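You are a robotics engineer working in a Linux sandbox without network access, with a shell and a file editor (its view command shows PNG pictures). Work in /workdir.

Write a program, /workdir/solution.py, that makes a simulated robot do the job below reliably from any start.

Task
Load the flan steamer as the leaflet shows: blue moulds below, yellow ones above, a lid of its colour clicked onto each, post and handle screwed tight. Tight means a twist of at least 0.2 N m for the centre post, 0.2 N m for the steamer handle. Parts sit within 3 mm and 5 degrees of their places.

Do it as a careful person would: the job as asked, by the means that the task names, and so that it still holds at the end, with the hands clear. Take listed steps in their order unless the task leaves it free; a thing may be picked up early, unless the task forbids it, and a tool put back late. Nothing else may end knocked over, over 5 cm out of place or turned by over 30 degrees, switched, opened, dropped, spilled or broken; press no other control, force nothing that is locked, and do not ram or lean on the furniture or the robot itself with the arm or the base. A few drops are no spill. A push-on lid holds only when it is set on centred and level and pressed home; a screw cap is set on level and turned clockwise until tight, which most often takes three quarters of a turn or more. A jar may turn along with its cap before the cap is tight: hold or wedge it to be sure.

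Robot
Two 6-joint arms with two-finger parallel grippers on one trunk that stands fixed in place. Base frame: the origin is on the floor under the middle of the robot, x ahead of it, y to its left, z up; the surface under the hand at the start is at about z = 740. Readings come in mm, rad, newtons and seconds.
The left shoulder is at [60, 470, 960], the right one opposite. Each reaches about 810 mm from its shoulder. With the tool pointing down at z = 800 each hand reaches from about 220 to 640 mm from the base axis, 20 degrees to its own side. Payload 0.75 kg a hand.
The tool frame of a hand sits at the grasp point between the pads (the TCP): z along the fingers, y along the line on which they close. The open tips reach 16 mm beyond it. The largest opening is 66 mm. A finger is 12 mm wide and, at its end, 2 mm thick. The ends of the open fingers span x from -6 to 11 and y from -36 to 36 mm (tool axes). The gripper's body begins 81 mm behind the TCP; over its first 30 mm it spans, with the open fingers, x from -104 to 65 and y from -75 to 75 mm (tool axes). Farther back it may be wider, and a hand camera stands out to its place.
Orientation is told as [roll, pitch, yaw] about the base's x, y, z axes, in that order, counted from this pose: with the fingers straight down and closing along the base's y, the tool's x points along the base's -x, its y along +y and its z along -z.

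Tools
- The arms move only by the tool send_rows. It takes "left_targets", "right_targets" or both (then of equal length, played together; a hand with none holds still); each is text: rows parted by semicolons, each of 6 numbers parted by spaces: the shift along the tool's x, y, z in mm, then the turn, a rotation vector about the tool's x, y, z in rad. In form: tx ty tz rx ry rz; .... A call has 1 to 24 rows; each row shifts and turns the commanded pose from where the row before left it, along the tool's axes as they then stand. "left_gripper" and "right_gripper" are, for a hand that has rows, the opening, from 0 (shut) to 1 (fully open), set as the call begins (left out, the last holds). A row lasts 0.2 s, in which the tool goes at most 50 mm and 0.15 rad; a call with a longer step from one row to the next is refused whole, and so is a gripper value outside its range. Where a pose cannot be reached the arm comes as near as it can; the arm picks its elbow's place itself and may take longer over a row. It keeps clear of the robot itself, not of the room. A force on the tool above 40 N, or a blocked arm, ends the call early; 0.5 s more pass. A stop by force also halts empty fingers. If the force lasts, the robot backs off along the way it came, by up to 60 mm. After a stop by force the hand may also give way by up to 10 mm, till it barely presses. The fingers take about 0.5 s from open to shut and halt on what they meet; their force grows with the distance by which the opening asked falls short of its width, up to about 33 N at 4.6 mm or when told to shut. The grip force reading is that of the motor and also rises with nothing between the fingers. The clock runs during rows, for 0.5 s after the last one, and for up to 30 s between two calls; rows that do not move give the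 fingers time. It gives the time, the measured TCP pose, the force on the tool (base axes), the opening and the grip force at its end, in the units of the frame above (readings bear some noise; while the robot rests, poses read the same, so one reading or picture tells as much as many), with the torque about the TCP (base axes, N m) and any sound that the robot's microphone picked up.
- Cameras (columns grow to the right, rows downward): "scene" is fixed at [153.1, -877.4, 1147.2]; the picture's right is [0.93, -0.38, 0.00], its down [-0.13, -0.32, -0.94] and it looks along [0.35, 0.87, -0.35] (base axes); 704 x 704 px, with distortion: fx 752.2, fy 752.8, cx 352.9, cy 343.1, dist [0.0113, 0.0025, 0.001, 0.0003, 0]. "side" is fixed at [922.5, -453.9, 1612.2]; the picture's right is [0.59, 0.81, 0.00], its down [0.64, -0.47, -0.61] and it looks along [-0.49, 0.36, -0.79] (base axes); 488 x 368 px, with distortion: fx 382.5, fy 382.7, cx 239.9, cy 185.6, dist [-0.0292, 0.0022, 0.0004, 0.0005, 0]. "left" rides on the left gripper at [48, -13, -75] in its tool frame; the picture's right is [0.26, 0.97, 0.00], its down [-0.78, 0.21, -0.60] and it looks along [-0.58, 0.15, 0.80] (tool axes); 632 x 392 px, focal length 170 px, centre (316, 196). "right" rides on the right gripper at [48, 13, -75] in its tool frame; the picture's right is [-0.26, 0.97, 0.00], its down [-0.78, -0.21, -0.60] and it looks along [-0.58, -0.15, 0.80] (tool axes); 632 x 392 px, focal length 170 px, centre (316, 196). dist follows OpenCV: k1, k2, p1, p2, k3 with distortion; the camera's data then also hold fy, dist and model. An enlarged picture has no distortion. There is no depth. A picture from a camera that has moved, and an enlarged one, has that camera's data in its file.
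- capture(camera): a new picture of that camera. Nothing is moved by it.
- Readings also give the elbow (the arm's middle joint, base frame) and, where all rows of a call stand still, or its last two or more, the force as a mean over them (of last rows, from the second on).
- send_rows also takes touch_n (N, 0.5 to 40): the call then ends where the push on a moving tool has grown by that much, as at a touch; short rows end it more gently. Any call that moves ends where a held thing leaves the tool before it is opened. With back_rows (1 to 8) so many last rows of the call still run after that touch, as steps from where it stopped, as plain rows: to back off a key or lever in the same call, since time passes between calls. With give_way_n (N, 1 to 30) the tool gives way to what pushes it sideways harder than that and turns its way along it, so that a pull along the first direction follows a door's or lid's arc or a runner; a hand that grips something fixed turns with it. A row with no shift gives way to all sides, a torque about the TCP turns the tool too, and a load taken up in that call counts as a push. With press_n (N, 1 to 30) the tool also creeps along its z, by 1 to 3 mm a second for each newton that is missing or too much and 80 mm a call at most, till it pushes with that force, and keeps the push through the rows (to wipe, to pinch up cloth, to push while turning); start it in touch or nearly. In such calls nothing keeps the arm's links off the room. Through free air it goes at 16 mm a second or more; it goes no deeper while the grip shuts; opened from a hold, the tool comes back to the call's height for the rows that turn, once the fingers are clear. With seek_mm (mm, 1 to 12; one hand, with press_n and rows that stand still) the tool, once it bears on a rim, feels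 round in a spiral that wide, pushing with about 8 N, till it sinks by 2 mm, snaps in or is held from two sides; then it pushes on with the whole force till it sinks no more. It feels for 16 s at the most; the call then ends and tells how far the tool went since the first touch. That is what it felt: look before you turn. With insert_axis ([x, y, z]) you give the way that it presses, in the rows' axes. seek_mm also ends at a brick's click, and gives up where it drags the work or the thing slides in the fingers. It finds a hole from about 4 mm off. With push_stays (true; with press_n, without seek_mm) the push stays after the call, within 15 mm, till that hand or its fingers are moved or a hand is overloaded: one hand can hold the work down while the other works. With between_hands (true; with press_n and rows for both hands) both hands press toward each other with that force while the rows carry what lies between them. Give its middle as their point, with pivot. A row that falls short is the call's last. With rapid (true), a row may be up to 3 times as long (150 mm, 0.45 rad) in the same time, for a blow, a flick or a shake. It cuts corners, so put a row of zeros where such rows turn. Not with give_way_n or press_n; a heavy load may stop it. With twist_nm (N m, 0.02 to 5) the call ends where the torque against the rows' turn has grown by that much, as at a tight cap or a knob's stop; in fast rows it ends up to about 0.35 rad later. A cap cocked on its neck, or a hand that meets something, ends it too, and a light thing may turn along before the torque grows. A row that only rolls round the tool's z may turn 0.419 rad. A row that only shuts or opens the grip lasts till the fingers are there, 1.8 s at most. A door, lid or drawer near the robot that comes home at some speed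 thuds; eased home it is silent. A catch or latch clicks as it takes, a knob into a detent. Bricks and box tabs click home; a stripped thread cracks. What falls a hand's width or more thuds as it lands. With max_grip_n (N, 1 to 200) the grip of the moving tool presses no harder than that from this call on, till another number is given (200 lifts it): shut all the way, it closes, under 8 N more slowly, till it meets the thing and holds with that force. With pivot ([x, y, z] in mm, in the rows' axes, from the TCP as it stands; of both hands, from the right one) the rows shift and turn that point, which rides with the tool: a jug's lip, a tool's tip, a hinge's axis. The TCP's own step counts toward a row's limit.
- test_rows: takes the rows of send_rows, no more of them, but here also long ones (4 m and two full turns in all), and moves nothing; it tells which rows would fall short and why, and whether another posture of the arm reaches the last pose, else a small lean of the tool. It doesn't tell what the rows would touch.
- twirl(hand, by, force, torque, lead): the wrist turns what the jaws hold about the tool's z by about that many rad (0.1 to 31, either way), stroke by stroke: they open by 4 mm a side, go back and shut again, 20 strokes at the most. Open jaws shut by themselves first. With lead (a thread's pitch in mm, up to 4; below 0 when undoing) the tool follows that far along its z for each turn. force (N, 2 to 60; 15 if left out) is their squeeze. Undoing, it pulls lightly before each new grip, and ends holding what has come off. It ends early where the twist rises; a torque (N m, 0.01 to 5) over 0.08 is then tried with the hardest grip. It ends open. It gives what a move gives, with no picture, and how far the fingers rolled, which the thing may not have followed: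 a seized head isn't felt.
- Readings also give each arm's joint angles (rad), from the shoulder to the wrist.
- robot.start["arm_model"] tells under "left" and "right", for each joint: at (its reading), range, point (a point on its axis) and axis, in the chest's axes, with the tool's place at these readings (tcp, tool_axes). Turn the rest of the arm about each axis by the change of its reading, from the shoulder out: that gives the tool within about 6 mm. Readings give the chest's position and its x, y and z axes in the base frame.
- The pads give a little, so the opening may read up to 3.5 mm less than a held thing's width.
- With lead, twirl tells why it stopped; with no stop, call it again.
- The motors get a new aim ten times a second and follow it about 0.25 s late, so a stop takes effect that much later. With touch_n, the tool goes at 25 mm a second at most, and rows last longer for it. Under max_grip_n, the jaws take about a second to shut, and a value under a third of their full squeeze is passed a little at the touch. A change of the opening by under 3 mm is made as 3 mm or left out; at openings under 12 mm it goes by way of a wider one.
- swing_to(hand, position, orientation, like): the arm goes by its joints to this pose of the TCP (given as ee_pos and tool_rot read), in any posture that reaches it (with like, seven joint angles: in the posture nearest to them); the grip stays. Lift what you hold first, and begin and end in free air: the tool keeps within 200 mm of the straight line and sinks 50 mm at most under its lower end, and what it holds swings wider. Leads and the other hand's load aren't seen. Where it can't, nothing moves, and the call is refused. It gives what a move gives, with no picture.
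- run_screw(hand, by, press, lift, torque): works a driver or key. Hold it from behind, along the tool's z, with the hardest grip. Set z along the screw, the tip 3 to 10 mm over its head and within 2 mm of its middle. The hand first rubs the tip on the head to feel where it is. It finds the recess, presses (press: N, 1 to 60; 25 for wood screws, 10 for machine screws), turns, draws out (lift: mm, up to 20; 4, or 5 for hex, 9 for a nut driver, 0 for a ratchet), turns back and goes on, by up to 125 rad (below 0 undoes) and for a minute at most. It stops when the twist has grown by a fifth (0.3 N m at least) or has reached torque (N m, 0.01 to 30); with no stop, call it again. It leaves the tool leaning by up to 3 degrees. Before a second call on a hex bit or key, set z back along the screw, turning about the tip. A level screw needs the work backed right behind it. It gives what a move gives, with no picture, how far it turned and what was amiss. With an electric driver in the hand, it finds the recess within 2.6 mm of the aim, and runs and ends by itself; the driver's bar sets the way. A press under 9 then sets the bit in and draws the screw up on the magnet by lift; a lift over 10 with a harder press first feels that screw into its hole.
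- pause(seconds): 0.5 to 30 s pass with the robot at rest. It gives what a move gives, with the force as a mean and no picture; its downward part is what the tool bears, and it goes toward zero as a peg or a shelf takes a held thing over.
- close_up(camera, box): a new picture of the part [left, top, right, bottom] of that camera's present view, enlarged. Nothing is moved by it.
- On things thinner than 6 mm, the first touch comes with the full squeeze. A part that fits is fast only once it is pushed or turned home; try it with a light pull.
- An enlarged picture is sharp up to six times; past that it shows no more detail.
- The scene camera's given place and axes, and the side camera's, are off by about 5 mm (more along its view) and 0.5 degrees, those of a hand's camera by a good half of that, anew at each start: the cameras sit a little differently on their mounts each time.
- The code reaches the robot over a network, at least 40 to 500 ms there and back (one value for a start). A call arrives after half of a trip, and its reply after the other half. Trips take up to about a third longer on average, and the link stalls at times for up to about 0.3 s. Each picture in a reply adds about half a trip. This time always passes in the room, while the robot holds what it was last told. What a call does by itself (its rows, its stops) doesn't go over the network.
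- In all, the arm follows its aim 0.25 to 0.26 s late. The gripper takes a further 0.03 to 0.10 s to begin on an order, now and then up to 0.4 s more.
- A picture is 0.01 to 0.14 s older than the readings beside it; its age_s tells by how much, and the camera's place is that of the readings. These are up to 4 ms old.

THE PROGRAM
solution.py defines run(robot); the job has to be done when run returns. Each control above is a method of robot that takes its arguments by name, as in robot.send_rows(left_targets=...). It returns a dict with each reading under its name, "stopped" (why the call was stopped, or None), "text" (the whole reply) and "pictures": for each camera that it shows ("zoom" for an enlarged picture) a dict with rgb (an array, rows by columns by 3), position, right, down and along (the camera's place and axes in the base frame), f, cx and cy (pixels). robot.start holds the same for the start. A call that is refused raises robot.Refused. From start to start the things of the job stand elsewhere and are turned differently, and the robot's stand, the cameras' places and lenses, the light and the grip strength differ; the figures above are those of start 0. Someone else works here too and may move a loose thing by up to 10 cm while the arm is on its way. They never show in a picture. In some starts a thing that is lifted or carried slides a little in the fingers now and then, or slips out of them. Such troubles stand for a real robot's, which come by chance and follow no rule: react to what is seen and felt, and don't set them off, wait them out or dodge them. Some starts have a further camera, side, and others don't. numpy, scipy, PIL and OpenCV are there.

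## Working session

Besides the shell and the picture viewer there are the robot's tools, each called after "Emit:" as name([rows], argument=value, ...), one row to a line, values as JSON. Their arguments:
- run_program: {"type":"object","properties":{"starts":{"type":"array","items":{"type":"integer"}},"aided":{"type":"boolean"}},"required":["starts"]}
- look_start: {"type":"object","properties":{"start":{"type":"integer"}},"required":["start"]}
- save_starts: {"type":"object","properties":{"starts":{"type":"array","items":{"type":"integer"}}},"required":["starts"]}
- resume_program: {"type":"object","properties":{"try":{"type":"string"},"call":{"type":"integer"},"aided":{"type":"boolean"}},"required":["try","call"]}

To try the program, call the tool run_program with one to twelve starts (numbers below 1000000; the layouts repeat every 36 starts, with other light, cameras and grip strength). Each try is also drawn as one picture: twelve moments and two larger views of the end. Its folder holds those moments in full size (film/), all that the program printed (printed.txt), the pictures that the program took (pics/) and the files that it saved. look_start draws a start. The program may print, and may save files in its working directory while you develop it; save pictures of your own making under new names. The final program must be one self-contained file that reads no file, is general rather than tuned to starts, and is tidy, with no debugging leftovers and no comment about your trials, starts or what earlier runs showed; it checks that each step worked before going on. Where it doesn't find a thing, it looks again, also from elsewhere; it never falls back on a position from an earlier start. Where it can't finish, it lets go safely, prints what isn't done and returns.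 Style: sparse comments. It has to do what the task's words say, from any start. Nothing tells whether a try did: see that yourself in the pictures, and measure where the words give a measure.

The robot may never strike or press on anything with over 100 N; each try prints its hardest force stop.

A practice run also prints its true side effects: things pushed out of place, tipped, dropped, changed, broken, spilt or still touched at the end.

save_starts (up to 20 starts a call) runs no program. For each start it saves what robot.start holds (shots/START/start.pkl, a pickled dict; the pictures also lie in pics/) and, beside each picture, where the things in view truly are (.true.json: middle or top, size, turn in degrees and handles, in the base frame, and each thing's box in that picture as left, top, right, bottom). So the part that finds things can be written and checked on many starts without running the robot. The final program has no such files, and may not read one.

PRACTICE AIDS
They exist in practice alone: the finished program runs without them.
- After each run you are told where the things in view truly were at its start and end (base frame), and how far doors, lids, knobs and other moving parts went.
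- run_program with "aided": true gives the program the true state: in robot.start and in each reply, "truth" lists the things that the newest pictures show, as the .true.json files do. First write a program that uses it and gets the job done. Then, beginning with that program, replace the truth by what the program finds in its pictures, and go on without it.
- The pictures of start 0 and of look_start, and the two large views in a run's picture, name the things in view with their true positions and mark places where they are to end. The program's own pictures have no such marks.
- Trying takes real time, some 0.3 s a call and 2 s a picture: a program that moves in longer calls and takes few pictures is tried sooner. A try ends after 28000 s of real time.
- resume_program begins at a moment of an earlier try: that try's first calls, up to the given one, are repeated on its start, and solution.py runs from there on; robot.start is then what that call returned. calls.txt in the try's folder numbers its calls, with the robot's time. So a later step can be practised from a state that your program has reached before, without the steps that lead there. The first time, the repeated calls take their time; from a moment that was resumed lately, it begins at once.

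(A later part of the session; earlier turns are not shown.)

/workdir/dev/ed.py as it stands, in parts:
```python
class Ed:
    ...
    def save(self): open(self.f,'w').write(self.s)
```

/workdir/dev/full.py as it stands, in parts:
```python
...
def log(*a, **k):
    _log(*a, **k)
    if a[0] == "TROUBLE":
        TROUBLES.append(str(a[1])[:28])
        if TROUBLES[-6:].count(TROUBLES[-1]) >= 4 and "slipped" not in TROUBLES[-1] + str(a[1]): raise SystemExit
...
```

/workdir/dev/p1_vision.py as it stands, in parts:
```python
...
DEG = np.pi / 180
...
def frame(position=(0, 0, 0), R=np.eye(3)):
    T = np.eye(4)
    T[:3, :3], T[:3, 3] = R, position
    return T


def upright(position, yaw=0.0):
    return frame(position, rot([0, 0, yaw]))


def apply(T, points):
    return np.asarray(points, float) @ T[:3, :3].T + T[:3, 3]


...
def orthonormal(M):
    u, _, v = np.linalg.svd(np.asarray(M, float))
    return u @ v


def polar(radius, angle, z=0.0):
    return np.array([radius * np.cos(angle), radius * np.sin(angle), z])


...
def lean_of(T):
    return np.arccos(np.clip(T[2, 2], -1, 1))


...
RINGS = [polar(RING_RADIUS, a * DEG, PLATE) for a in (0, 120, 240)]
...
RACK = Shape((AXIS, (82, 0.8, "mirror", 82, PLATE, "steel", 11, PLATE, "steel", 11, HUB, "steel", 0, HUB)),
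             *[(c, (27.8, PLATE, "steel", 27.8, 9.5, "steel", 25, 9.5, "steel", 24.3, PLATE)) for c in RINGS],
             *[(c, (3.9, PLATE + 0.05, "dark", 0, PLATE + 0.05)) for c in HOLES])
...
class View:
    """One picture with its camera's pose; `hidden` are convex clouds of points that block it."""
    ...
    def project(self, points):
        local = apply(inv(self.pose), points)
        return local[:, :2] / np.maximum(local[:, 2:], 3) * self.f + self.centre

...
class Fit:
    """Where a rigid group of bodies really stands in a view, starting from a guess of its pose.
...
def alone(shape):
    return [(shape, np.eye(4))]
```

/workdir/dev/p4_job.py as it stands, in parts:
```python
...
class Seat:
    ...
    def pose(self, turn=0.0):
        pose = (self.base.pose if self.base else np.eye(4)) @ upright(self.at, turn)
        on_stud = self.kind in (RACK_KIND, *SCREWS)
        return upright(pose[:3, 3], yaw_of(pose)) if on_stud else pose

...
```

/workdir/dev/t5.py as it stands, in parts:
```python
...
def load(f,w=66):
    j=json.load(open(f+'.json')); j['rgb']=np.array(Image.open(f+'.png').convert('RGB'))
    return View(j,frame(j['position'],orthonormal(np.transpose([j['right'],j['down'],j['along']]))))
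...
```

```bash
cd /workdir/dev && cat hooks.py full.py build.py play.py ed.py mont.py; ls ../runs | tail -12; ls ../runs/021_start1 | head -40; ls ../runs/021_start1 | wc -l
```

```text
import pickle, time
from PIL import Image
np.set_printoptions(linewidth=220, suppress=True, precision=1)
LOG = open("log.txt", "w")
COUNT = [0]


def log(*a, level=1):
    print(*[round(float(v), 2) if isinstance(v, (float, np.floating)) else v for v in a], file=LOG, flush=True)


def show(name, *fits):
    COUNT[0] += 1
    im = None
    for f in fits:
        im = overlay(f, None, im)
    cv2.putText(im, "%d %s " % (COUNT[0], name) + " ".join("%.2f/%d" % (f.share, f.count) for f in fits), (4, im.shape[0] - 6), 0, 0.5, (255, 255, 0))
    Image.fromarray(im).save("v%03d.jpg" % COUNT[0], quality=88)
    log("  v%03d" % COUNT[0], name, *["| %s lean %.1f yaw %.1f sh %.2f n %d" % (f.pose[:3, 3], lean_of(f.pose) / DEG, yaw_of(f.pose) / DEG, f.share, f.count) for f in fits])


def snap(robot, name, centre, size=160, camera="scene"):
    p = robot.start["pictures"][camera]
    d = np.array(centre) - p["position"]
    z = d @ p["along"]
    u, v, h = p["cx"] + p["f"] * (d @ p["right"]) / z, p["cy"] + p["f"] * (d @ p["down"]) / z, p["f"] * size / z / 2
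    r = robot.close_up(camera=camera, box=[int(u - h), int(v - h), int(u - h) + int(2 * h), int(v - h) + int(2 * h)])
    COUNT[0] += 1
    im = r["pictures"]["zoom"]["rgb"].copy()
    cv2.putText(im, "%d %s" % (COUNT[0], name), (4, 16), 0, 0.6, (255, 255, 0))
    Image.fromarray(im).save("s%03d.jpg" % COUNT[0], quality=88)
    return r


RECORDS = []


def record(arm, r):
    extra = [l for l in r["text"].split("\n") if not l.startswith(("left_", "right_", "time", "chest", "left joints", "right joints", "truth"))]
    if extra and hasattr(arm, "aim"):
        log("  TEXT", r["time"], extra, [k for k in r if not k.startswith(("left", "right", "time", "chest")) and k not in ("text", "stopped", "pictures", "truth")])
    if hasattr(arm, "aim"):
        RECORDS.append((arm.name, r["time"], arm.q, arm.aim.copy(), arm.jacobian(arm.q, arm.fk(arm.q)[:3, 3]), r[arm.name + "_wrist_force"], r[arm.name + "_ft_torque"]))
        pickle.dump(RECORDS, open("records.pkl", "wb"))


class Counted:
    def __init__(self, robot, calls=0):
        self.inner, self.start, self.Refused, self.calls, self.spent = robot, robot.start, robot.Refused, calls, {}
        self.seen = []

    def __getattr__(self, name):
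        def call(**kw):
            t = time.time()
            r = getattr(self.inner, name)(**kw)
            self.calls += 1
            if r.get("truth") and r.get("pictures"): self.seen = r["truth"]
            s = self.spent.setdefault(name, [0, 0]); s[0] += 1; s[1] += round(time.time() - t, 2)
            return r
        return call


def plain(x, seen):
    """Object graph -> picklable data that names its classes."""
    if isinstance(x, Kind):
        return ("kind", x.name)
    if isinstance(x, Shape):
        return ("shape", [k.name for k in ALL_KINDS() if k.shape is x][0])
    if isinstance(x, Counted):
        return ("robot",)
    if type(x).__name__ in ("Job", "Bench", "Arm", "Thing", "Seat"):
        if id(x) not in seen:
            seen[id(x)] = None
            seen[id(x)] = (type(x).__name__, {k: plain(v, seen) for k, v in vars(x).items() if k != "reply"})
        return ("obj", id(x))
    if isinstance(x, (list, tuple)):
        return ("seq", [plain(v, seen) for v in x])
    if isinstance(x, dict):
        return ("dict", [(plain(k, seen), plain(v, seen)) for k, v in x.items()])
    return ("val", x)


def ALL_KINDS():
    return [v for v in globals().values() if isinstance(v, Kind)] + [*MOULD_KINDS.values(), *LID_KINDS.values()]


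def mark(job, name):
    seen = {}
    root = plain(job, seen)
    start = dict(job.robot.start); start["pictures"] = {k: dict(v, rgb=v["rgb"].shape) for k, v in start["pictures"].items()}
    pickle.dump((root, seen, start, job.robot.calls, COUNT[0]), open("state%d.pkl" % job.robot.calls, "wb"))
    log("MARK", name, "call", job.robot.calls, "t", job.left.reply["time"] if job.left.reply["time"] > job.right.reply["time"] else job.right.reply["time"], {k: (v[0], round(v[1])) for k, v in job.robot.spent.items()})


def restore(robot):
    import base64, zlib
    root, seen, start, calls, COUNT[0] = pickle.loads(zlib.decompress(base64.b64decode(STATE)))
    start["pictures"] = {k: dict(v, rgb=np.zeros(v["rgb"], np.uint8)) for k, v in start["pictures"].items()}
    robot = Counted(robot, calls); robot.start = start
    made = {i: object.__new__(globals()[c]) for i, (c, _) in seen.items()}
    def build(x):
        t = x[0]
        if t in ("kind", "shape"):
            k = [k for k in ALL_KINDS() if k.name == x[1]][0]
            return k if t == "kind" else k.shape
        return robot if t == "robot" else made[x[1]] if t == "obj" else [build(v) for v in x[1]] if t == "seq" else {build(k): build(v) for k, v in x[1]} if t == "dict" else x[1]
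    for i, (c, d) in seen.items():
        vars(made[i]).update({k: build(v) for k, v in d.items()})
    job = build(root)
    r = robot.pause(seconds=0.5)
    for a in job.arms:
        a.take(r)
    return job
def compare(job, reply):
    T = reply.get('truth', [])
    for t in job.things:
        c = apply(t.pose, [0, 0, t.shape.height / 2]); u = min(T, key=lambda u: apart(u['centre'], c)) if T else None
        log('THING', t.kind.name, t.at, 'yaw %.1f' % (yaw_of(t.pose) / DEG), *((u['name'], c - u['centre']) if u and apart(u['centre'], c) < 45 else ()))
_log, TROUBLES = log, []
def log(*a, **k):
    _log(*a, **k)
    if a[0] == "TROUBLE":
        TROUBLES.append(str(a[1])[:28])
        if TROUBLES[-6:].count(TROUBLES[-1]) >= 4 and "slipped" not in TROUBLES[-1] + str(a[1]): raise SystemExit
_mark = mark
def mark(job, name):
    if name == "finding the parts": compare(job, job.robot.start)
    log("TRUTH", *["%s(%.1f %.1f %.1f y%.1f t%.1f)" % (t["name"].split()[-1], t["centre"][0], t["centre"][1], t["foot_top_z"][0], t["yaw"], t["tilt"]) for t in job.robot.seen if apart(t["centre"], job.pan.at) < 100])
    _mark(job, name)
    if "STOP" in globals() and STOP(job): raise SystemExit
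def run(robot):
    job = restore(robot) if "STATE" in globals() else Job(Counted(robot))
    try:
        undone = job.work()
    except SystemExit:
        return print("stopped")
    job.withdraw()
    r = snap(job.robot, "end", job.pan.at + [0, 0, 100], 260)
    print(f"Not done: {undone}" if undone else "The steamer is loaded.", "t", job.left.reply["time"], "calls", job.robot.calls)
import sys,re
final='final' in sys.argv; extra=[a for a in sys.argv[1:] if a.endswith('.py')]
rd=lambda f:open('/workdir/dev/'+f).read()
s=rd('p1_vision.py')+rd('p2_arm.py')+rd('p3_task.py')+rd('p4_job.py')
if final: s=''.join(l for l in s.splitlines(True) if not l.rstrip().endswith('#D'))
else: s+='\n\n'+rd('dbg.py')+rd('hooks.py')+''.join('\n\n'+rd(e) for e in extra)
for a in sys.argv[1:]:
    if a.endswith('.pkl'):
        import base64,zlib; s+='\nSTATE = %r\n'%base64.b64encode(zlib.compress(open(a,'rb').read()))
compile(s,'solution.py','exec'); open('/workdir/solution.py','w').write(s); print(len(s.splitlines()),'lines')
import re,sys,numpy as np
for d in sys.argv[1:]:
    print('==',d); last=None; ev=''
    for l in open(d+'/log.txt'):
        if l.startswith(('MOUNT','ALIGN','TIGHTEN','RELAY')): ev=' '.join(l.split()[:3])+' '+(re.search(r'(left|right) tilt \d+',l) or [''])[0]
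        if l.startswith('   press') and 'True' in l: ev+=' press '+l[l.index('['):l.index(']')+1]
        if l.startswith('TRUTH'):
            T=[(n,*map(float,v)) for n,*v in re.findall(r'(\w+)\(([-\d.]+) ([-\d.]+) ([-\d.]+) y([-\d.]+) t([-\d.]+)\)',l)]
            out=[]
            for r in [t for t in T if t[0]=='rack']:
                s='rack%d(%d,%d y%d t%d)'%(r[3],r[1],r[2],(r[4]+90+60)%120-60,r[5]); ms=[]
                for m in [t for t in T if t[0]=='mould' and abs(t[3]-r[3]-3)<10]:
                    dx,dy=m[1]-r[1],m[2]-r[2]; a=np.degrees(np.arctan2(dy,dx)); ms.append((round(a/120)%3,'[%d: r%+.1f t%+.1f z%d tilt%d]'%(round(a/120)%3,np.hypot(dx,dy)-54,np.radians((a-r[4]-90+60)%120-60)*54,m[3]-r[3],m[5])))
                out.append(s+' '+' '.join(m for _,m in sorted(ms)))
            o=' || '.join(out)
            if o!=last and o: print(ev.ljust(58),o)
            last=o
class Ed:
    def __init__(self,f): self.f=f; self.s=open(f).read()
    def sub(self,a,b):
        assert self.s.count(a)==1,(self.s.count(a),a)
        self.s=self.s.replace(a,b); return self
    def cut(self,a,b,new):
        assert self.s.count(a)==1,(self.s.count(a),a)
        i=self.s.index(a); j=self.s.index(b,i+1); self.s=self.s[:i]+new+self.s[j:]; return self
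    def save(self): open(self.f,'w').write(self.s)
import sys
from PIL import Image, ImageDraw
def mont(files,out,cols=3,scale=1.0):
    ims=[Image.open(f).convert('RGB') if isinstance(f,str) else Image.fromarray(f) for f in files]
    ims=[i.resize((int(i.width*scale),int(i.height*scale))) for i in ims]
    w=max(i.width for i in ims); h=max(i.height for i in ims)
    rows=(len(ims)+cols-1)//cols
    W=Image.new('RGB',(w*cols,h*rows))
    for k,(i,f) in enumerate(zip(ims,files)):
        if isinstance(f,str): ImageDraw.Draw(i).text((3,3),f.split('/')[-1],fill=(0,255,0))
        W.paste(i,((k%cols)*w,(k//cols)*h))
    W.save(out)
if __name__=='__main__':
    mont(sys.argv[4:],sys.argv[1],int(sys.argv[2]),float(sys.argv[3]))
015_start0
016_start0
017_start0
018_start1
018_start9
019_start0
020_start0
020_start1
021_start0
021_start1
021_start2
021_start3
calls.txt
film
film.png
log.txt
pics
printed.txt
records.pkl
solution.py
state100.pkl
state102.pkl
state126.pkl
state148.pkl
state168.pkl
state190.pkl
state207.pkl
state243.pkl
state271.pkl
state283.pkl
state290.pkl
state295.pkl
state329.pkl
state353.pkl
state360.pkl
state392.pkl
state417.pkl
state429.pkl
state431.pkl
state453.pkl
state476.pkl
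state500.pkl
state520.pkl
state538.pkl
state562.pkl
state594.pkl
state616.pkl
state641.pkl
state645.pkl
state77.pkl
v001.jpg
v002.jpg
328
```

```bash
cd /workdir/dev && python play.py ../runs/021_start0 ../runs/021_start1 ../runs/021_start2 ../runs/021_start3
```

```text
== ../runs/021_start0
MOUNT rack [ right tilt 25                                 rack758(420,18 y-25 t0) 
ALIGN 23.51 0                                              rack758(420,19 y-1 t0) 
MOUNT blue mould right tilt 15                             rack758(420,19 y-1 t0) [2: r+0.4 t-1.2 z3 tilt0]
MOUNT blue mould left tilt 15                              rack758(420,19 y-2 t0) [0: r-1.0 t-0.2 z3 tilt0] [2: r+0.9 t-1.0 z3 tilt0]
MOUNT blue mould left tilt 10                              rack758(420,19 y-2 t0) [0: r-1.0 t-0.2 z3 tilt0] [1: r-3.9 t+0.6 z3 tilt0] [2: r+0.9 t-1.0 z3 tilt0]
MOUNT blue lid right tilt 15 press [-3.4 -4.9 -5.3]        rack758(420,19 y-2 t0) [0: r-1.0 t-0.2 z3 tilt0] [1: r-3.9 t+0.6 z3 tilt0] [2: r-1.0 t+0.1 z3 tilt0]
MOUNT blue lid right tilt 20 press [-6.3 -2.9 -5.3]        rack758(420,20 y-1 t0) [0: r-2.0 t-1.1 z3 tilt0] [1: r-1.6 t-0.4 z3 tilt1] [2: r-2.4 t-0.5 z3 tilt0]
MOUNT blue lid left tilt 15 press [ 0.5  6.4 -3. ]         rack757(420,19 y1 t1) [0: r-1.0 t+0.1 z3 tilt1] [1: r-2.9 t-0.4 z4 tilt1] [2: r-2.5 t-0.1 z4 tilt1]
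MOUNT blue lid left tilt 15 press [ 0.5  6.4 -3. ]         rack758(419,19 y3 t0) [0: r-3.0 t-1.8 z3 tilt0] [1: r-3.2 t-0.8 z3 tilt0] [2: r-2.6 t+0.4 z3 tilt0]
== ../runs/021_start1
MOUNT rack [499.9 left tilt 25                             rack758(441,180 y1 t0) 
MOUNT blue mould left tilt 15                              rack758(440,181 y1 t0) [1: r-1.0 t+0.8 z3 tilt0]
MOUNT blue mould left tilt 10                              rack758(440,181 y1 t0) [0: r-2.0 t-0.9 z3 tilt0] [1: r-1.0 t+0.8 z3 tilt0]
MOUNT blue mould left tilt 5                               rack758(440,181 y1 t0) [0: r-2.0 t-0.9 z3 tilt0] [1: r-1.0 t+0.8 z3 tilt0] [2: r-0.3 t+0.0 z3 tilt0]
MOUNT blue lid right tilt 35 press [-4.9 -7.7 -4.9]        rack758(440,181 y1 t0) [0: r-2.0 t-0.9 z3 tilt0] [1: r-1.0 t+0.8 z3 tilt0] [2: r-0.8 t+0.9 z3 tilt0]
RELAY blue lid                                             rack758(441,181 y1 t0) [0: r-3.0 t-0.9 z3 tilt0] [1: r-0.1 t+0.3 z3 tilt0] [2: r+0.7 t-1.7 z3 tilt0]
MOUNT blue lid left tilt 30 press [-2.2  4.5 -1.7]         rack758(441,181 y0 t0) [0: r-2.0 t-1.0 z3 tilt0] [1: r-0.7 t+0.4 z3 tilt0] [2: r+0.4 t-2.1 z3 tilt0]
MOUNT blue lid left tilt 5 press [-5.2  4.1 -8. ]          rack758(440,181 y2 t0) [0: r-4.0 t-0.8 z3 tilt0] [1: r-1.5 t-1.0 z2 tilt2] [2: r-0.3 t-0.9 z3 tilt0]
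ALIGN -5.58 0                                              rack758(441,181 y3 t0) [0: r-4.0 t-0.7 z3 tilt0] [1: r-4.1 t-0.2 z3 tilt1] [2: r+0.1 t-0.5 z3 tilt0]
ALIGN -3.13 1                                              rack758(441,181 y3 t0) [0: r-4.0 t-0.7 z3 tilt0] [1: r-3.2 t-0.8 z3 tilt0] [2: r+0.1 t-0.5 z3 tilt0]
MOUNT rack [516.7 left tilt 15                             rack846(438,180 y-40 t0)  || rack758(440,181 y2 t0) [0: r-5.0 t+0.3 z3 tilt0] [1: r-3.2 t+0.1 z3 tilt0] [2: r-0.3 t-0.9 z3 tilt0]
ALIGN 42.75 0                                              rack845(439,179 y2 t0)  || rack758(440,181 y2 t0) [0: r-5.0 t+0.3 z3 tilt0] [1: r-3.2 t+0.1 z3 tilt0] [2: r-0.3 t-0.9 z3 tilt0]
ALIGN 0.21 1                                               rack846(439,179 y2 t0)  || rack758(440,181 y2 t0) [0: r-5.0 t+0.3 z3 tilt0] [1: r-3.2 t+0.1 z3 tilt0] [2: r-0.3 t-0.9 z3 tilt0]
MOUNT yellow mould left tilt 30                            rack843(438,180 y0 t3) [0: r+1.0 t+0.0 z2 tilt3] || rack758(440,181 y2 t0) [0: r-5.0 t+0.3 z3 tilt0] [1: r-3.2 t+0.1 z3 tilt0] [2: r-0.3 t-0.9 z3 tilt0]
MOUNT yellow mould left tilt 15                            rack843(438,180 y0 t2) [0: r+0.0 t+1.0 z4 tilt2] [1: r-0.3 t-1.0 z4 tilt2] || rack758(440,181 y2 t0) [0: r-5.0 t+0.3 z3 tilt0] [1: r-3.2 t+0.1 z3 tilt0] [2: r-0.3 t-0.9 z3 tilt0]
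MOUNT yellow mould left tilt 10                            rack846(438,179 y0 t0) [0: r-1.0 t+1.0 z3 tilt0] [1: r-0.3 t-1.0 z3 tilt0] [2: r-1.5 t-0.9 z3 tilt0] || rack758(440,181 y2 t0) [0: r-5.0 t+0.3 z3 tilt0] [1: r-3.2 t+0.1 z3 tilt0] [2: r-0.3 t-0.9 z3 tilt0]
MOUNT yellow lid left tilt 30 press [-8.3  2.8 -6.4]       rack845(438,179 y0 t1) [0: r+0.0 t+1.0 z3 tilt1] [1: r+0.2 t-0.1 z4 tilt1] [2: r-1.2 t+0.5 z3 tilt1] || rack758(440,181 y2 t0) [0: r-5.0 t+0.3 z3 tilt0] [1: r-3.2 t+0.1 z3 tilt0] [2: r-0.3 t-0.9 z3 tilt0]
MOUNT yellow lid left tilt 20                              rack846(439,180 y-7 t0) [0: r-0.5 t-0.5 z3 tilt0] [1: r-1.6 t+0.6 z3 tilt0] [2: r-1.8 t+0.5 z3 tilt0] || rack758(440,181 y2 t0) [0: r-5.0 t+0.3 z3 tilt0] [1: r-3.2 t+0.1 z3 tilt0] [2: r-0.3 t-0.9 z3 tilt0]
MOUNT yellow lid left tilt 15 press [ 0.3  8.5 -7. ]       rack845(439,180 y-7 t1) [0: r-0.5 t-0.5 z3 tilt1] [1: r-2.0 t-0.4 z4 tilt1] [2: r-1.8 t+0.5 z4 tilt1] || rack758(440,181 y2 t0) [0: r-5.0 t+0.3 z3 tilt0] [1: r-3.2 t+0.1 z3 tilt0] [2: r-0.3 t-0.9 z3 tilt0]
MOUNT yellow lid left tilt 5 press [-3.8  2.1 -7.5]        rack845(438,180 y-4 t1) [0: r-2.8 t-0.5 z4 tilt1] [1: r-1.7 t+0.1 z3 tilt1] [2: r-2.7 t+0.9 z4 tilt1] || rack758(440,181 y2 t0) [0: r-5.0 t+0.3 z3 tilt0] [1: r-3.2 t+0.1 z3 tilt0] [2: r-0.3 t-0.9 z3 tilt0]
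MOUNT yellow lid left tilt 5 press [-3.8  2.1 -7.5]        rack846(438,179 y-2 t0) [0: r-2.0 t-0.2 z3 tilt0] [1: r-2.1 t-0.4 z3 tilt0] [2: r-2.9 t+1.3 z3 tilt0] || rack758(440,181 y2 t0) [0: r-5.0 t+0.3 z3 tilt0] [1: r-3.2 t+0.1 z3 tilt0] [2: r-0.3 t-0.9 z3 tilt0]
== ../runs/021_start2
MOUNT rack [ right tilt 25                                 rack758(441,81 y-15 t0) 
ALIGN 14.64 0                                              rack758(440,81 y0 t0) 
MOUNT blue mould right tilt 15                             rack758(440,80 y0 t0) [2: r-0.7 t-0.4 z3 tilt0]
MOUNT blue mould left tilt 10                              rack758(440,80 y0 t0) [1: r-1.5 t+0.9 z3 tilt0] [2: r-0.7 t-0.4 z3 tilt0]
MOUNT blue mould left tilt 10                              rack758(440,80 y1 t0) [0: r-2.0 t+1.1 z3 tilt0] [1: r-1.5 t-0.0 z3 tilt0] [2: r-1.2 t-0.4 z3 tilt0]
RELAY blue lid                                             rack758(441,81 y0 t0) [0: r-2.0 t+0.0 z3 tilt0] [1: r-2.0 t+0.0 z3 tilt0] [2: r+0.7 t-0.7 z3 tilt0]
MOUNT blue lid left tilt 15 press [-5.2  6.7 -6.4]         rack758(441,81 y0 t0) [0: r-2.0 t+0.0 z3 tilt0] [1: r-3.4 t-0.4 z3 tilt1] [2: r+0.7 t-0.7 z3 tilt0]
MOUNT blue lid left tilt 15 press [-1.4  6.  -5.8]         rack757(441,80 y-1 t0) [0: r-2.0 t-0.1 z3 tilt3] [1: r-2.0 t+1.0 z4 tilt0] [2: r-0.1 t-0.3 z4 tilt0]
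ALIGN 1.47 0                                               rack758(440,80 y0 t0) [0: r-4.0 t-1.1 z3 tilt0] [1: r-1.8 t+2.3 z3 tilt0] [2: r-1.2 t+0.5 z3 tilt0]
RELAY handle [608.8                                        rack758(439,81 y0 t0) [0: r-5.0 t-2.2 z3 tilt0] [1: r-2.7 t+2.9 z3 tilt0] [2: r+0.2 t+0.1 z3 tilt0]
== ../runs/021_start3
MOUNT rack [ right tilt 35                                 rack758(441,131 y-15 t0) 
ALIGN 14.54 0                                              rack758(440,131 y-1 t0) 
MOUNT blue mould right tilt 20                             rack758(441,130 y-3 t0) [2: r+0.1 t-0.7 z3 tilt0]
MOUNT blue mould left tilt 10                              rack758(441,130 y-3 t0) [1: r-0.8 t+1.0 z3 tilt0] [2: r+0.6 t-1.5 z3 tilt0]
MOUNT blue mould left tilt 5                               rack758(441,130 y-3 t0) [0: r-2.0 t+0.8 z3 tilt0] [1: r-0.8 t+1.0 z3 tilt0] [2: r+0.1 t-0.7 z3 tilt0]
MOUNT blue lid right tilt 20 press [-3.4 -4.7 -5. ]        rack758(441,130 y-3 t0) [0: r-2.0 t+0.8 z3 tilt0] [1: r-0.8 t+1.0 z3 tilt0] [2: r-2.1 t-0.9 z3 tilt0]
RELAY blue lid                                             rack758(441,131 y-2 t0) [0: r-2.0 t-0.2 z3 tilt0] [1: r-1.6 t+0.5 z3 tilt0] [2: r-0.1 t+0.6 z3 tilt0]
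MOUNT blue lid left tilt 30 press [-1.8  8.9 -4.1]         rack758(441,131 y-2 t0) [0: r-1.0 t-0.2 z3 tilt0] [1: r-1.6 t+0.5 z3 tilt0] [2: r-0.1 t+0.6 z3 tilt0]
MOUNT blue lid left tilt 15 press [-6.4  2.6 -7.4]         rack758(440,130 y2 t0) [0: r-3.9 t+1.4 z3 tilt0] [1: r-3.2 t+0.1 z3 tilt0] [2: r-0.3 t+1.4 z3 tilt0]
ALIGN -3.22 0                                              rack758(441,130 y-2 t0) [0: r-4.0 t+0.8 z3 tilt0] [1: r-3.9 t+0.6 z3 tilt1] [2: r-1.0 t+0.1 z3 tilt0]
ALIGN -3.22 0                                              rack758(441,130 y-2 t0) [0: r-4.0 t+0.8 z3 tilt0] [1: r-3.0 t+0.1 z3 tilt0] [2: r-1.0 t+0.1 z3 tilt0]
ALIGN 2.63 1                                               rack758(441,130 y-1 t0) [0: r-4.0 t+0.9 z3 tilt0] [1: r-3.4 t+0.6 z3 tilt0] [2: r-0.7 t+0.6 z3 tilt0]
ALIGN 2.63 1                                               rack758(441,130 y-1 t0) [0: r-4.0 t-0.1 z3 tilt0] [1: r-3.4 t+0.6 z3 tilt0] [2: r-1.5 t+0.0 z3 tilt0]
MOUNT post [644.1 left tilt 25                             rack758(441,130 y-1 t0) [0: r-4.0 t-0.1 z3 tilt0] [1: r-3.9 t-0.4 z3 tilt0] [2: r-0.7 t+0.6 z3 tilt0]
RELAY handle [645.4                                        rack758(440,130 y-1 t0) [0: r-5.0 t-0.2 z3 tilt0] [1: r-3.0 t-0.9 z3 tilt0] [2: r-1.0 t-0.8 z3 tilt0]
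```

View /workdir/runs/021_start1/film.png

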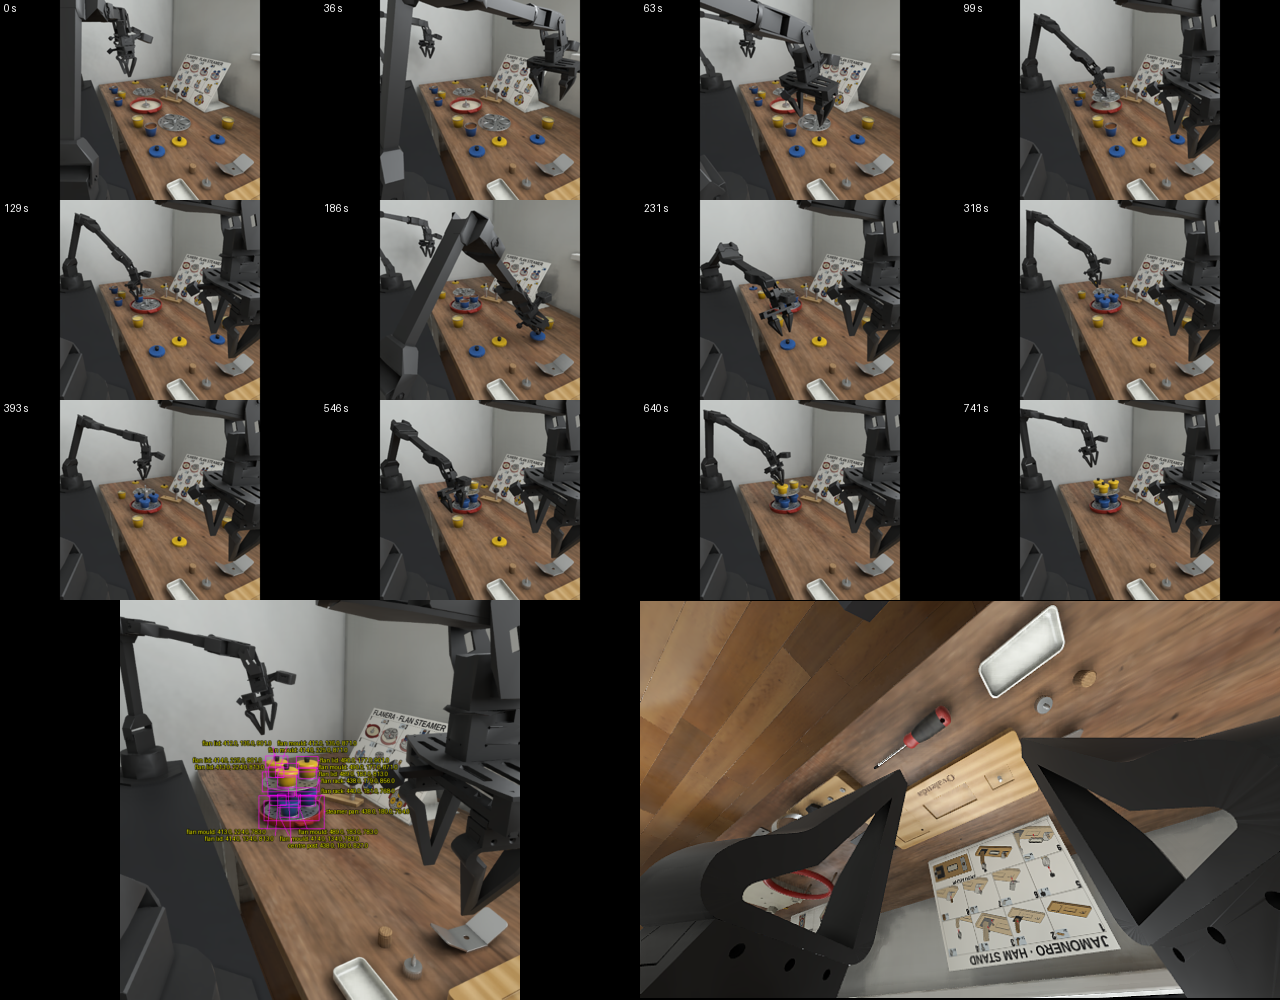

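```bash
cd /workdir/runs/021_start1 && ls film pics | head -40; grep -n "v[0-9][0-9][0-9] \(check\|family\)" log.txt | sed -n 1,40p | cut -c1-150; grep TRUTH log.txt | tail -1
```

```text
film:
00_0s.png
01_36s.png
02_63s.png
03_99s.png
04_129s.png
05_186s.png
06_231s.png
07_318s.png
08_393s.png
09_546s.png
10_640s.png
11_741s.png

pics:
000_left.json
000_left.png
000_right.json
000_right.png
000_scene.json
000_scene.png
000_side.json
000_side.png
006_left.json
006_left.png
007_zoom.json
007_zoom.png
009_left.json
009_left.png
010_zoom.json
010_zoom.png
011_zoom.json
011_zoom.png
012_zoom.json
012_zoom.png
014_zoom.json
014_zoom.png
015_zoom.json
015_zoom.png
017_left.json
81:  v025 family pan 1 | [439. 189. 740.] lean 0.5 yaw -0.1 sh 0.89 n 312
83:  v026 family pan 1 | [438.7 187.8 740.9] lean 0.5 yaw 0.2 sh 0.92 n 282
96:  v031 family pan 3 | [438.4 187.9 740. ] lean 0.0 yaw 0.3 sh 0.00 n 1
109:  v034 check rack | [438.4 189.1 759.4] lean 0.2 yaw 0.9 sh 0.92 n 252
114:  v035 family rack 1 | [439.4 189.6 757.8] lean 0.4 yaw 0.9 sh 0.92 n 164
131:  v040 family rack 3 | [437.  189.  758.9] lean 0.4 yaw 0.6 sh 0.74 n 149
136:  v042 family rack 1 | [437.5 187.7 757.7] lean 0.3 yaw 0.6 sh 0.86 n 190
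141:  v044 family rack 1 | [437.9 187.2 757.2] lean 0.5 yaw 0.7 sh 0.85 n 191
146:  v046 family rack 1 | [437.4 187.7 757. ] lean 0.3 yaw 0.7 sh 0.83 n 191
151:  v048 family rack 1 | [437.4 187.6 757.3] lean 0.3 yaw 0.6 sh 0.87 n 198
157:  v050 family rack 1 | [437.9 187.9 757.7] lean 0.8 yaw 1.1 sh 0.84 n 203
160:  v051 family rack 1 | [437.8 188.4 758.1] lean 0.7 yaw 1.5 sh 0.82 n 195
161:  v052 check blue mould | [410.2 234.9 760.8] lean 0.3 yaw 35.3 sh 0.79 n 221
178:  v057 family rack 1 | [437.8 189.7 757.8] lean 0.4 yaw 1.1 sh 0.84 n 178
183:  v059 family rack 1 | [437.5 190.4 758.2] lean 0.3 yaw 1.2 sh 0.93 n 167
188:  v061 family rack 1 | [437.8 189.8 757.9] lean 0.6 yaw 1.1 sh 0.91 n 149
193:  v063 family rack 1 | [437.6 189.7 758.3] lean 0.7 yaw 1.2 sh 0.88 n 149
199:  v065 family rack 1 | [437.9 189.9 758.1] lean 1.9 yaw 1.3 sh 0.87 n 155
202:  v066 family rack 2 | [438.3 190.6 758.1] lean 0.2 yaw 1.4 sh 0.83 n 186
203:  v067 check blue mould | [491.1 191.9 760.2] lean 0.3 yaw 5.8 sh 0.84 n 222
220:  v072 family rack 1 | [439.1 188.5 757.5] lean 0.4 yaw 1.4 sh 0.78 n 306
225:  v074 family rack 1 | [439.2 188.6 757.6] lean 0.4 yaw 1.5 sh 0.79 n 302
230:  v076 family rack 1 | [439.2 189.1 757.8] lean 0.5 yaw 1.4 sh 0.80 n 304
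236:  v078 family rack 4 | [439.  188.8 757.9] lean 1.0 yaw 1.3 sh 0.75 n 282
239:  v079 family rack 4 | [439.4 189.  758.1] lean 0.5 yaw 1.4 sh 0.77 n 388
240:  v080 check blue mould | [414.2 142.7 760.8] lean 0.1 yaw -54.1 sh 0.73 n 205
258:  v085 family rack 3 | [445.6 186.9 760.3] lean 0.1 yaw 0.5 sh 0.72 n 409
263:  v087 family rack 4 | [444.6 186.8 759.6] lean 0.1 yaw 0.7 sh 0.69 n 361
269:  v089 family rack 4 | [444.4 186.8 760.7] lean 0.2 yaw 0.8 sh 0.60 n 328
314:  v098 family rack 1 | [438.4 189.3 757.1] lean 1.2 yaw 1.4 sh 0.80 n 264
319:  v100 family rack 4 | [439.1 189.9 757. ] lean 1.1 yaw 1.5 sh 0.75 n 237
324:  v102 family rack 4 | [439.2 190.3 756.9] lean 0.9 yaw 1.4 sh 0.72 n 283
329:  v104 family rack 4 | [439.3 190.1 756.8] lean 0.9 yaw 1.2 sh 0.74 n 245
350:  v106 family rack 4 | [438.4 189.3 757.3] lean 0.7 yaw 0.2 sh 0.70 n 253
372:  v111 family rack 3 | [438.2 190.3 760.8] lean 2.4 yaw 2.6 sh 0.59 n 228
377:  v113 family rack 4 | [438.1 188.5 757.4] lean 0.3 yaw 1.9 sh 0.62 n 167
382:  v115 family rack 4 | [437.5 188.8 757.5] lean 0.9 yaw 2.0 sh 0.64 n 176
387:  v117 family rack 4 | [437.9 188.2 757.7] lean 0.7 yaw 2.1 sh 0.67 n 172
392:  v119 family rack 4 | [437.4 188.9 756.9] lean 0.5 yaw 2.0 sh 0.59 n 210
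398:  v121 family rack 4 | [437.9 188.2 757.4] lean 0.7 yaw 2.0 sh 0.62 n 189
TRUTH pan(438.0 180.0 740.0 y-90.0 t0.0) rack(438.0 179.0 846.0 y-92.0 t0.0) mould(489.0 183.0 761.0 y-63.0 t0.0) mould(413.0 224.0 761.0 y-69.0 t0.0) mould(414.0 134.0 761.0 y144.0 t0.0) rack(440.0 181.0 758.0 y32.0 t0.0) mould(414.0 225.0 849.0 y44.0 t0.0) mould(412.0 135.0 849.0 y-156.0 t0.0) mould(490.0 177.0 849.0 y-72.0 t0.0) lid(489.0 183.0 800.0 y17.0 t0.0) lid(413.0 224.0 800.0 y109.0 t0.0) lid(414.0 134.0 800.0 y-132.0 t0.0) post(438.0 180.0 778.0 y-105.0 t0.0) lid(490.0 177.0 888.0 y141.0 t0.0) lid(412.0 135.0 888.0 y-2.0 t0.0) lid(414.0 225.0 888.0 y113.0 t0.0)
```

```bash
cd /workdir/dev && cat > rc.py <<'E'
import re,sys,numpy as np
for d in sys.argv[1:]:
    print('==',d); last=None
    for l in open(d+'/log.txt'):
        if l.startswith('TRUTH'):
            T=[(n,*map(float,v)) for n,*v in re.findall(r'(\w+)\(([-\d.]+) ([-\d.]+) ([-\d.]+) y([-\d.]+) t([-\d.]+)\)',l)]
            p=[t for t in T if t[0]=='pan']
            if not p: continue
            p=p[0]
            o=' '.join('%s%d(%+d,%+d y%d t%d)'%(t[0],t[3],t[1]-p[1],t[2]-p[2],t[4],t[5]) for t in T if t[0] in('rack','post'))
            if o!=last: print(p[1:3],o)
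            last=o
E
python rc.py ../runs/021_start? ; python - <<'E'
import json
t=json.load(open('/workdir/shots/0/pics/000_side.true.json')) if True else 0
seen=set()
for x in (t if isinstance(t,list) else t.get('things',t)):
    if isinstance(x,dict) and x['name'] not in seen:
        seen.add(x['name']); print(x)
E
```

```text
== ../runs/021_start0
(440.0, 80.0) 
(419.0, 19.0) rack758(+1,-1 y5 t0)
(419.0, 19.0) rack758(+1,+0 y29 t0)
(419.0, 19.0) rack758(+1,+0 y28 t0)
(419.0, 19.0) rack758(+1,+1 y29 t0)
(419.0, 19.0) rack757(+1,+0 y31 t1)
(419.0, 19.0) rack758(+0,+0 y33 t0)
== ../runs/021_start1
(440.0, 180.0) 
(440.0, 180.0) rack758(+1,+0 y31 t0)
(440.0, 180.0) rack758(+0,+1 y31 t0)
(440.0, 180.0) rack758(+1,+1 y31 t0)
(440.0, 180.0) rack758(+1,+1 y30 t0)
(440.0, 180.0) rack758(+0,+1 y32 t0)
(440.0, 180.0) rack758(+1,+1 y33 t0)
(440.0, 180.0) rack758(+1,+1 y33 t0) post782(+0,+0 y-77 t0)
(438.0, 180.0) rack846(+0,+0 y-130 t0) rack758(+2,+1 y32 t0) post778(+0,+0 y-105 t0)
(438.0, 180.0) rack845(+1,-1 y-88 t0) rack758(+2,+1 y32 t0) post778(+0,+0 y-105 t0)
(438.0, 180.0) rack846(+1,-1 y-88 t0) rack758(+2,+1 y32 t0) post778(+0,+0 y-105 t0)
(438.0, 180.0) rack843(+0,+0 y-90 t3) rack758(+2,+1 y32 t0) post778(+0,+0 y-105 t0)
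(438.0, 180.0) rack843(+0,+0 y-90 t2) rack758(+2,+1 y32 t0) post778(+0,+0 y-105 t0)
(438.0, 180.0) rack846(+0,-1 y-90 t0) rack758(+2,+1 y32 t0) post778(+0,+0 y-105 t0)
(438.0, 180.0) rack845(+0,-1 y-90 t1) rack758(+2,+1 y32 t0) post778(+0,+0 y-105 t0)
(438.0, 180.0) rack846(+1,+0 y-97 t0) rack758(+2,+1 y32 t0) post778(+0,+0 y-105 t0)
(438.0, 180.0) rack845(+1,+0 y-97 t1) rack758(+2,+1 y32 t0) post778(+0,+0 y-105 t0)
(438.0, 180.0) rack845(+0,+0 y-94 t1) rack758(+2,+1 y32 t0) post778(+0,+0 y-105 t0)
(438.0, 180.0) rack846(+0,-1 y-92 t0) rack758(+2,+1 y32 t0) post778(+0,+0 y-105 t0)
== ../runs/021_start2
(440.0, 80.0) 
(440.0, 80.0) rack758(+1,+1 y15 t0)
(440.0, 80.0) rack758(+0,+1 y30 t0)
(440.0, 80.0) rack758(+0,+0 y30 t0)
(440.0, 80.0) rack758(+0,+0 y31 t0)
(440.0, 80.0) rack758(+1,+1 y30 t0)
(440.0, 80.0) rack757(+1,+0 y29 t0)
(440.0, 80.0) rack758(+0,+0 y30 t0)
(440.0, 80.0) rack758(+0,+0 y30 t0) post782(+0,+0 y-98 t0)
(438.0, 80.0) rack758(+1,+1 y30 t0) post778(+0,+0 y-117 t0)
== ../runs/021_start3
(440.0, 130.0) 
(440.0, 130.0) rack758(+1,+1 y15 t0)
(440.0, 130.0) rack758(+0,+1 y29 t0)
(440.0, 130.0) rack758(+1,+0 y27 t0)
(440.0, 130.0) rack758(+1,+1 y28 t0)
(440.0, 130.0) rack758(+0,+0 y32 t0)
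(440.0, 130.0) rack758(+1,+0 y28 t0)
(440.0, 130.0) rack758(+1,+0 y29 t0)
(440.0, 130.0) rack758(+1,+0 y29 t0) post782(+0,+0 y-101 t0)
(439.0, 130.0) rack758(+1,+0 y29 t0) post778(+0,+0 y-128 t0)
{'name': 'steamer pan', 'centre': [440.0, 80.0, 764.0], 'size': [232.0, 194.0, 49.0], 'yaw': -90.0, 'tilt': 0, 'foot_top_z': [740.0, 789.0], 'box': [254, 146, 324, 202]}
{'name': 'flan rack', 'centre': [510.0, 324.0, 750.0], 'size': [164.0, 165.0, 20.0], 'yaw': -89.0, 'tilt': 0, 'foot_top_z': [740.0, 760.0], 'box': [338, 134, 392, 174]}
{'name': 'flan mould', 'centre': [306.0, 184.0, 762.0], 'size': [56.0, 56.0, 45.0], 'yaw': -89.0, 'tilt': 0, 'foot_top_z': [740.0, 785.0], 'box': [278, 118, 297, 140]}
{'name': 'flan lid', 'centre': [316.0, -363.0, 752.0], 'size': [63.0, 63.0, 25.0], 'yaw': 139.0, 'tilt': 0, 'foot_top_z': [740.0, 765.0], 'box': [121, 211, 145, 233]}
{'name': 'centre post', 'centre': [626.0, 94.0, 803.0], 'size': [30.0, 30.0, 99.0], 'yaw': -98.0, 'tilt': 0, 'foot_top_z': [754.0, 853.0], 'box': [336, 191, 350, 217]}
```

```bash
cd /workdir/dev && cat dbg.py; python mont.py m.png 2 1.0 ../runs/021_start1/v035.jpg ../runs/021_start1/v052.jpg ../runs/021_start1/v079.jpg ../runs/021_start1/v121.jpg; grep -c . ../runs/021_start1/calls.txt; sed -n 85,100p ../runs/021_start1/calls.txt | cut -c1-160; cat ../runs/021_start1/pics/010_zoom.json
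```

```text
def overlay(fit, text='', im=None):
    v=fit.view
    if im is None:
        im=np.clip(v.rgb*1.15,0,255).astype(np.uint8)
        im[(v.free==0)&(np.indices(v.free.shape).sum(0)%6==0)]=(90,0,90)
    P,N,C=fit.edges()
    if len(P):
        uv=v.project(P); off=v.match(uv,N,C,3); sc=v.scale(P.mean(0))
        for (x,y),o,c in zip(uv,off,C):
            col=(255,0,0) if np.isnan(o) or abs(o)>max(1,0.3*sc) else (0,255,0) if c.any() else (0,255,255)
            cv2.rectangle(im,(int(x),int(y)),(int(x)+1,int(y)+1),col,-1)
    if text is not None:
        cv2.putText(im,'%s sh %.2f n %d'%(text,fit.share,fit.count),(4,im.shape[0]-6),0,0.45,(255,255,0))
    return im
650
85 92.4 s send_rows
86 92.5 s close_up
87 93.7 s send_rows
88 94.9 s send_rows
89 96.1 s send_rows
90 96.2 s close_up
91 99.2 s send_rows
92 99.3 s close_up
93 100.7 s send_rows
94 100.8 s close_up
95 102.1 s send_rows
96 103.8 s send_rows
97 103.9 s close_up
98 105.4 s send_rows
99 107.0 s send_rows
100 107.1 s close_up
{"position": [446.6, 199.5, 1055.2], "right": [0.3489, 0.9311, -0.1069], "down": [0.6409, -0.1538, 0.7521], "along": [0.6837, -0.3309, -0.6504], "f": 346.9, "cx": 579.0, "cy": 399.6, "age_s": 0.022}
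```

View /workdir/dev/m.png

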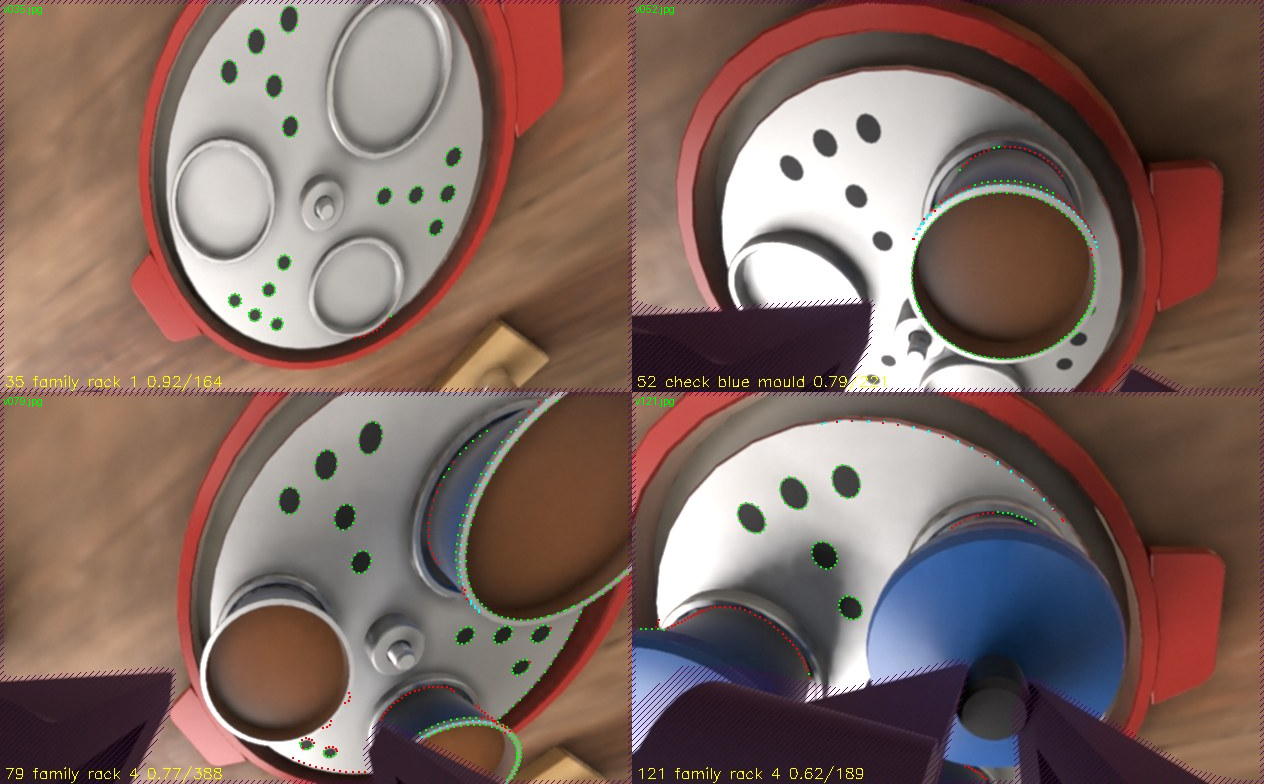

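```bash
cd /workdir/dev && cat > rr.py <<'E'
import json,sys
exec(open('p1_vision.py').read()); exec(open('dbg.py').read())
from PIL import Image
def load(d,n):
    j=json.load(open(f'{d}/pics/{n}.json')); j['rgb']=np.array(Image.open(f'{d}/pics/{n}.png').convert('RGB'))
    return View(j,frame(j['position'],orthonormal(np.transpose([j['right'],j['down'],j['along']]))))
def best(v,at):
    fs=[Fit(v,g,alone(RACK),(),(15,15,0.1,0.2),32,60*DEG) for dz in(-15,0,15) for g in [upright(np.array(at)+[0,0,dz])]]
    f=max(fs,key=lambda f:f.share*f.count)
    for _ in range(2): f=Fit(v,f.pose,alone(RACK),(),(15,15,0.1,0.2),3)
    return f
if __name__=='__main__':
  out=[]
  for d,n,at in [('../runs/021_start1','102_zoom',(440,185,758))]:
    v=load(d,n); f=best(v,at); print(f.pose[:3,3],lean_of(f.pose)/DEG,f.share,f.count)
    for z in (3,9.5):
        g=np.mgrid[-90:90:0.25,-90:90:0.25].reshape(2,-1).T
        uv=v.project(apply(f.pose,np.c_[g,np.full(len(g),z)])).reshape(720,720,2).astype(np.float32)
        im=cv2.remap(v.rgb,uv,None,cv2.INTER_CUBIC); im=np.clip((im-90)*2.2,0,255).astype(np.uint8)
        for c,r in [(c,r) for c in RINGS for r in (25,27.8)]+[((0,0),82),((0,0),11)]:
            for a in np.arange(0,360,6)*DEG:
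                p=(np.array(c[:2])+polar(r,a)[:2]+90)*4; cv2.circle(im,(int(round(p[1])),int(round(p[0]))),1,(255,0,0),-1)
        out.append(im)
  Image.fromarray(np.hstack(out)).save('m.png')
E
ls ../runs/021_start1/pics | grep -v json | sed -n 38,56p | tr '\n' ' '; python rr.py
```

```text
065_right.png 067_right.png 070_right.png 072_right.png 076_left.png 078_left.png 081_left.png 082_zoom.png 084_left.png 085_zoom.png 088_left.png 089_zoom.png 090_zoom.png 092_zoom.png 095_zoom.png 097_zoom.png 098_left.png 100_zoom.png 105_zoom.png Traceback (most recent call last):
  File "/workdir/dev/rr.py", line 15, in <module>
    v=load(d,n); f=best(v,at); print(f.pose[:3,3],lean_of(f.pose)/DEG,f.share,f.count)
  File "/workdir/dev/rr.py", line 5, in load
    j=json.load(open(f'{d}/pics/{n}.json')); j['rgb']=np.array(Image.open(f'{d}/pics/{n}.png').convert('RGB'))
                ~~~~^^^^^^^^^^^^^^^^^^^^^^
FileNotFoundError: [Errno 2] No such file or directory: '../runs/021_start1/pics/102_zoom.json'
```

```bash
cd /workdir/dev && sed -i "s/102_zoom/100_zoom/" rr.py; python rr.py
```

```text
[440. 185. 743.] 0.0 0.0 0
```

View /workdir/dev/m.png

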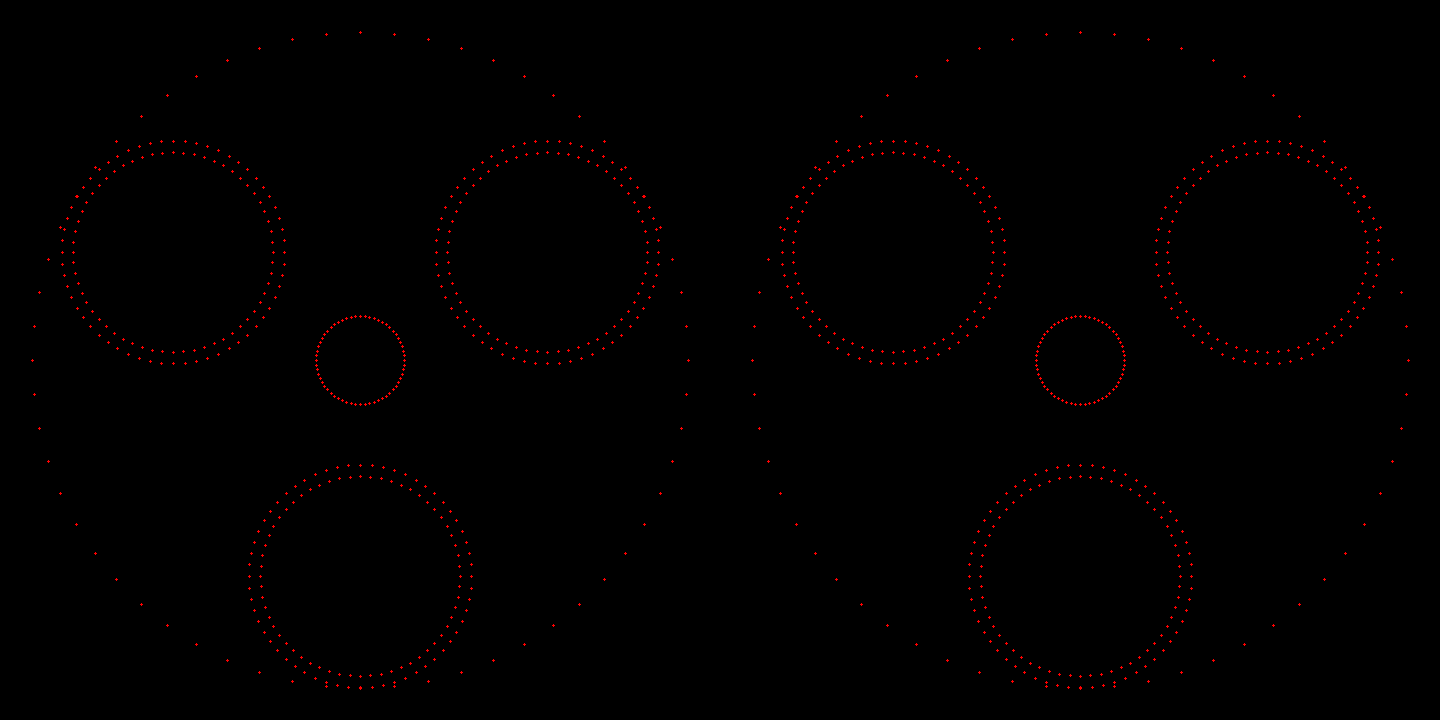

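```bash
cd /workdir/dev && python mont.py m.png 5 0.4 $(ls ../runs/021_start1/pics/1[0-6]?_*.png | head -25)
```

```text
(no output)
```

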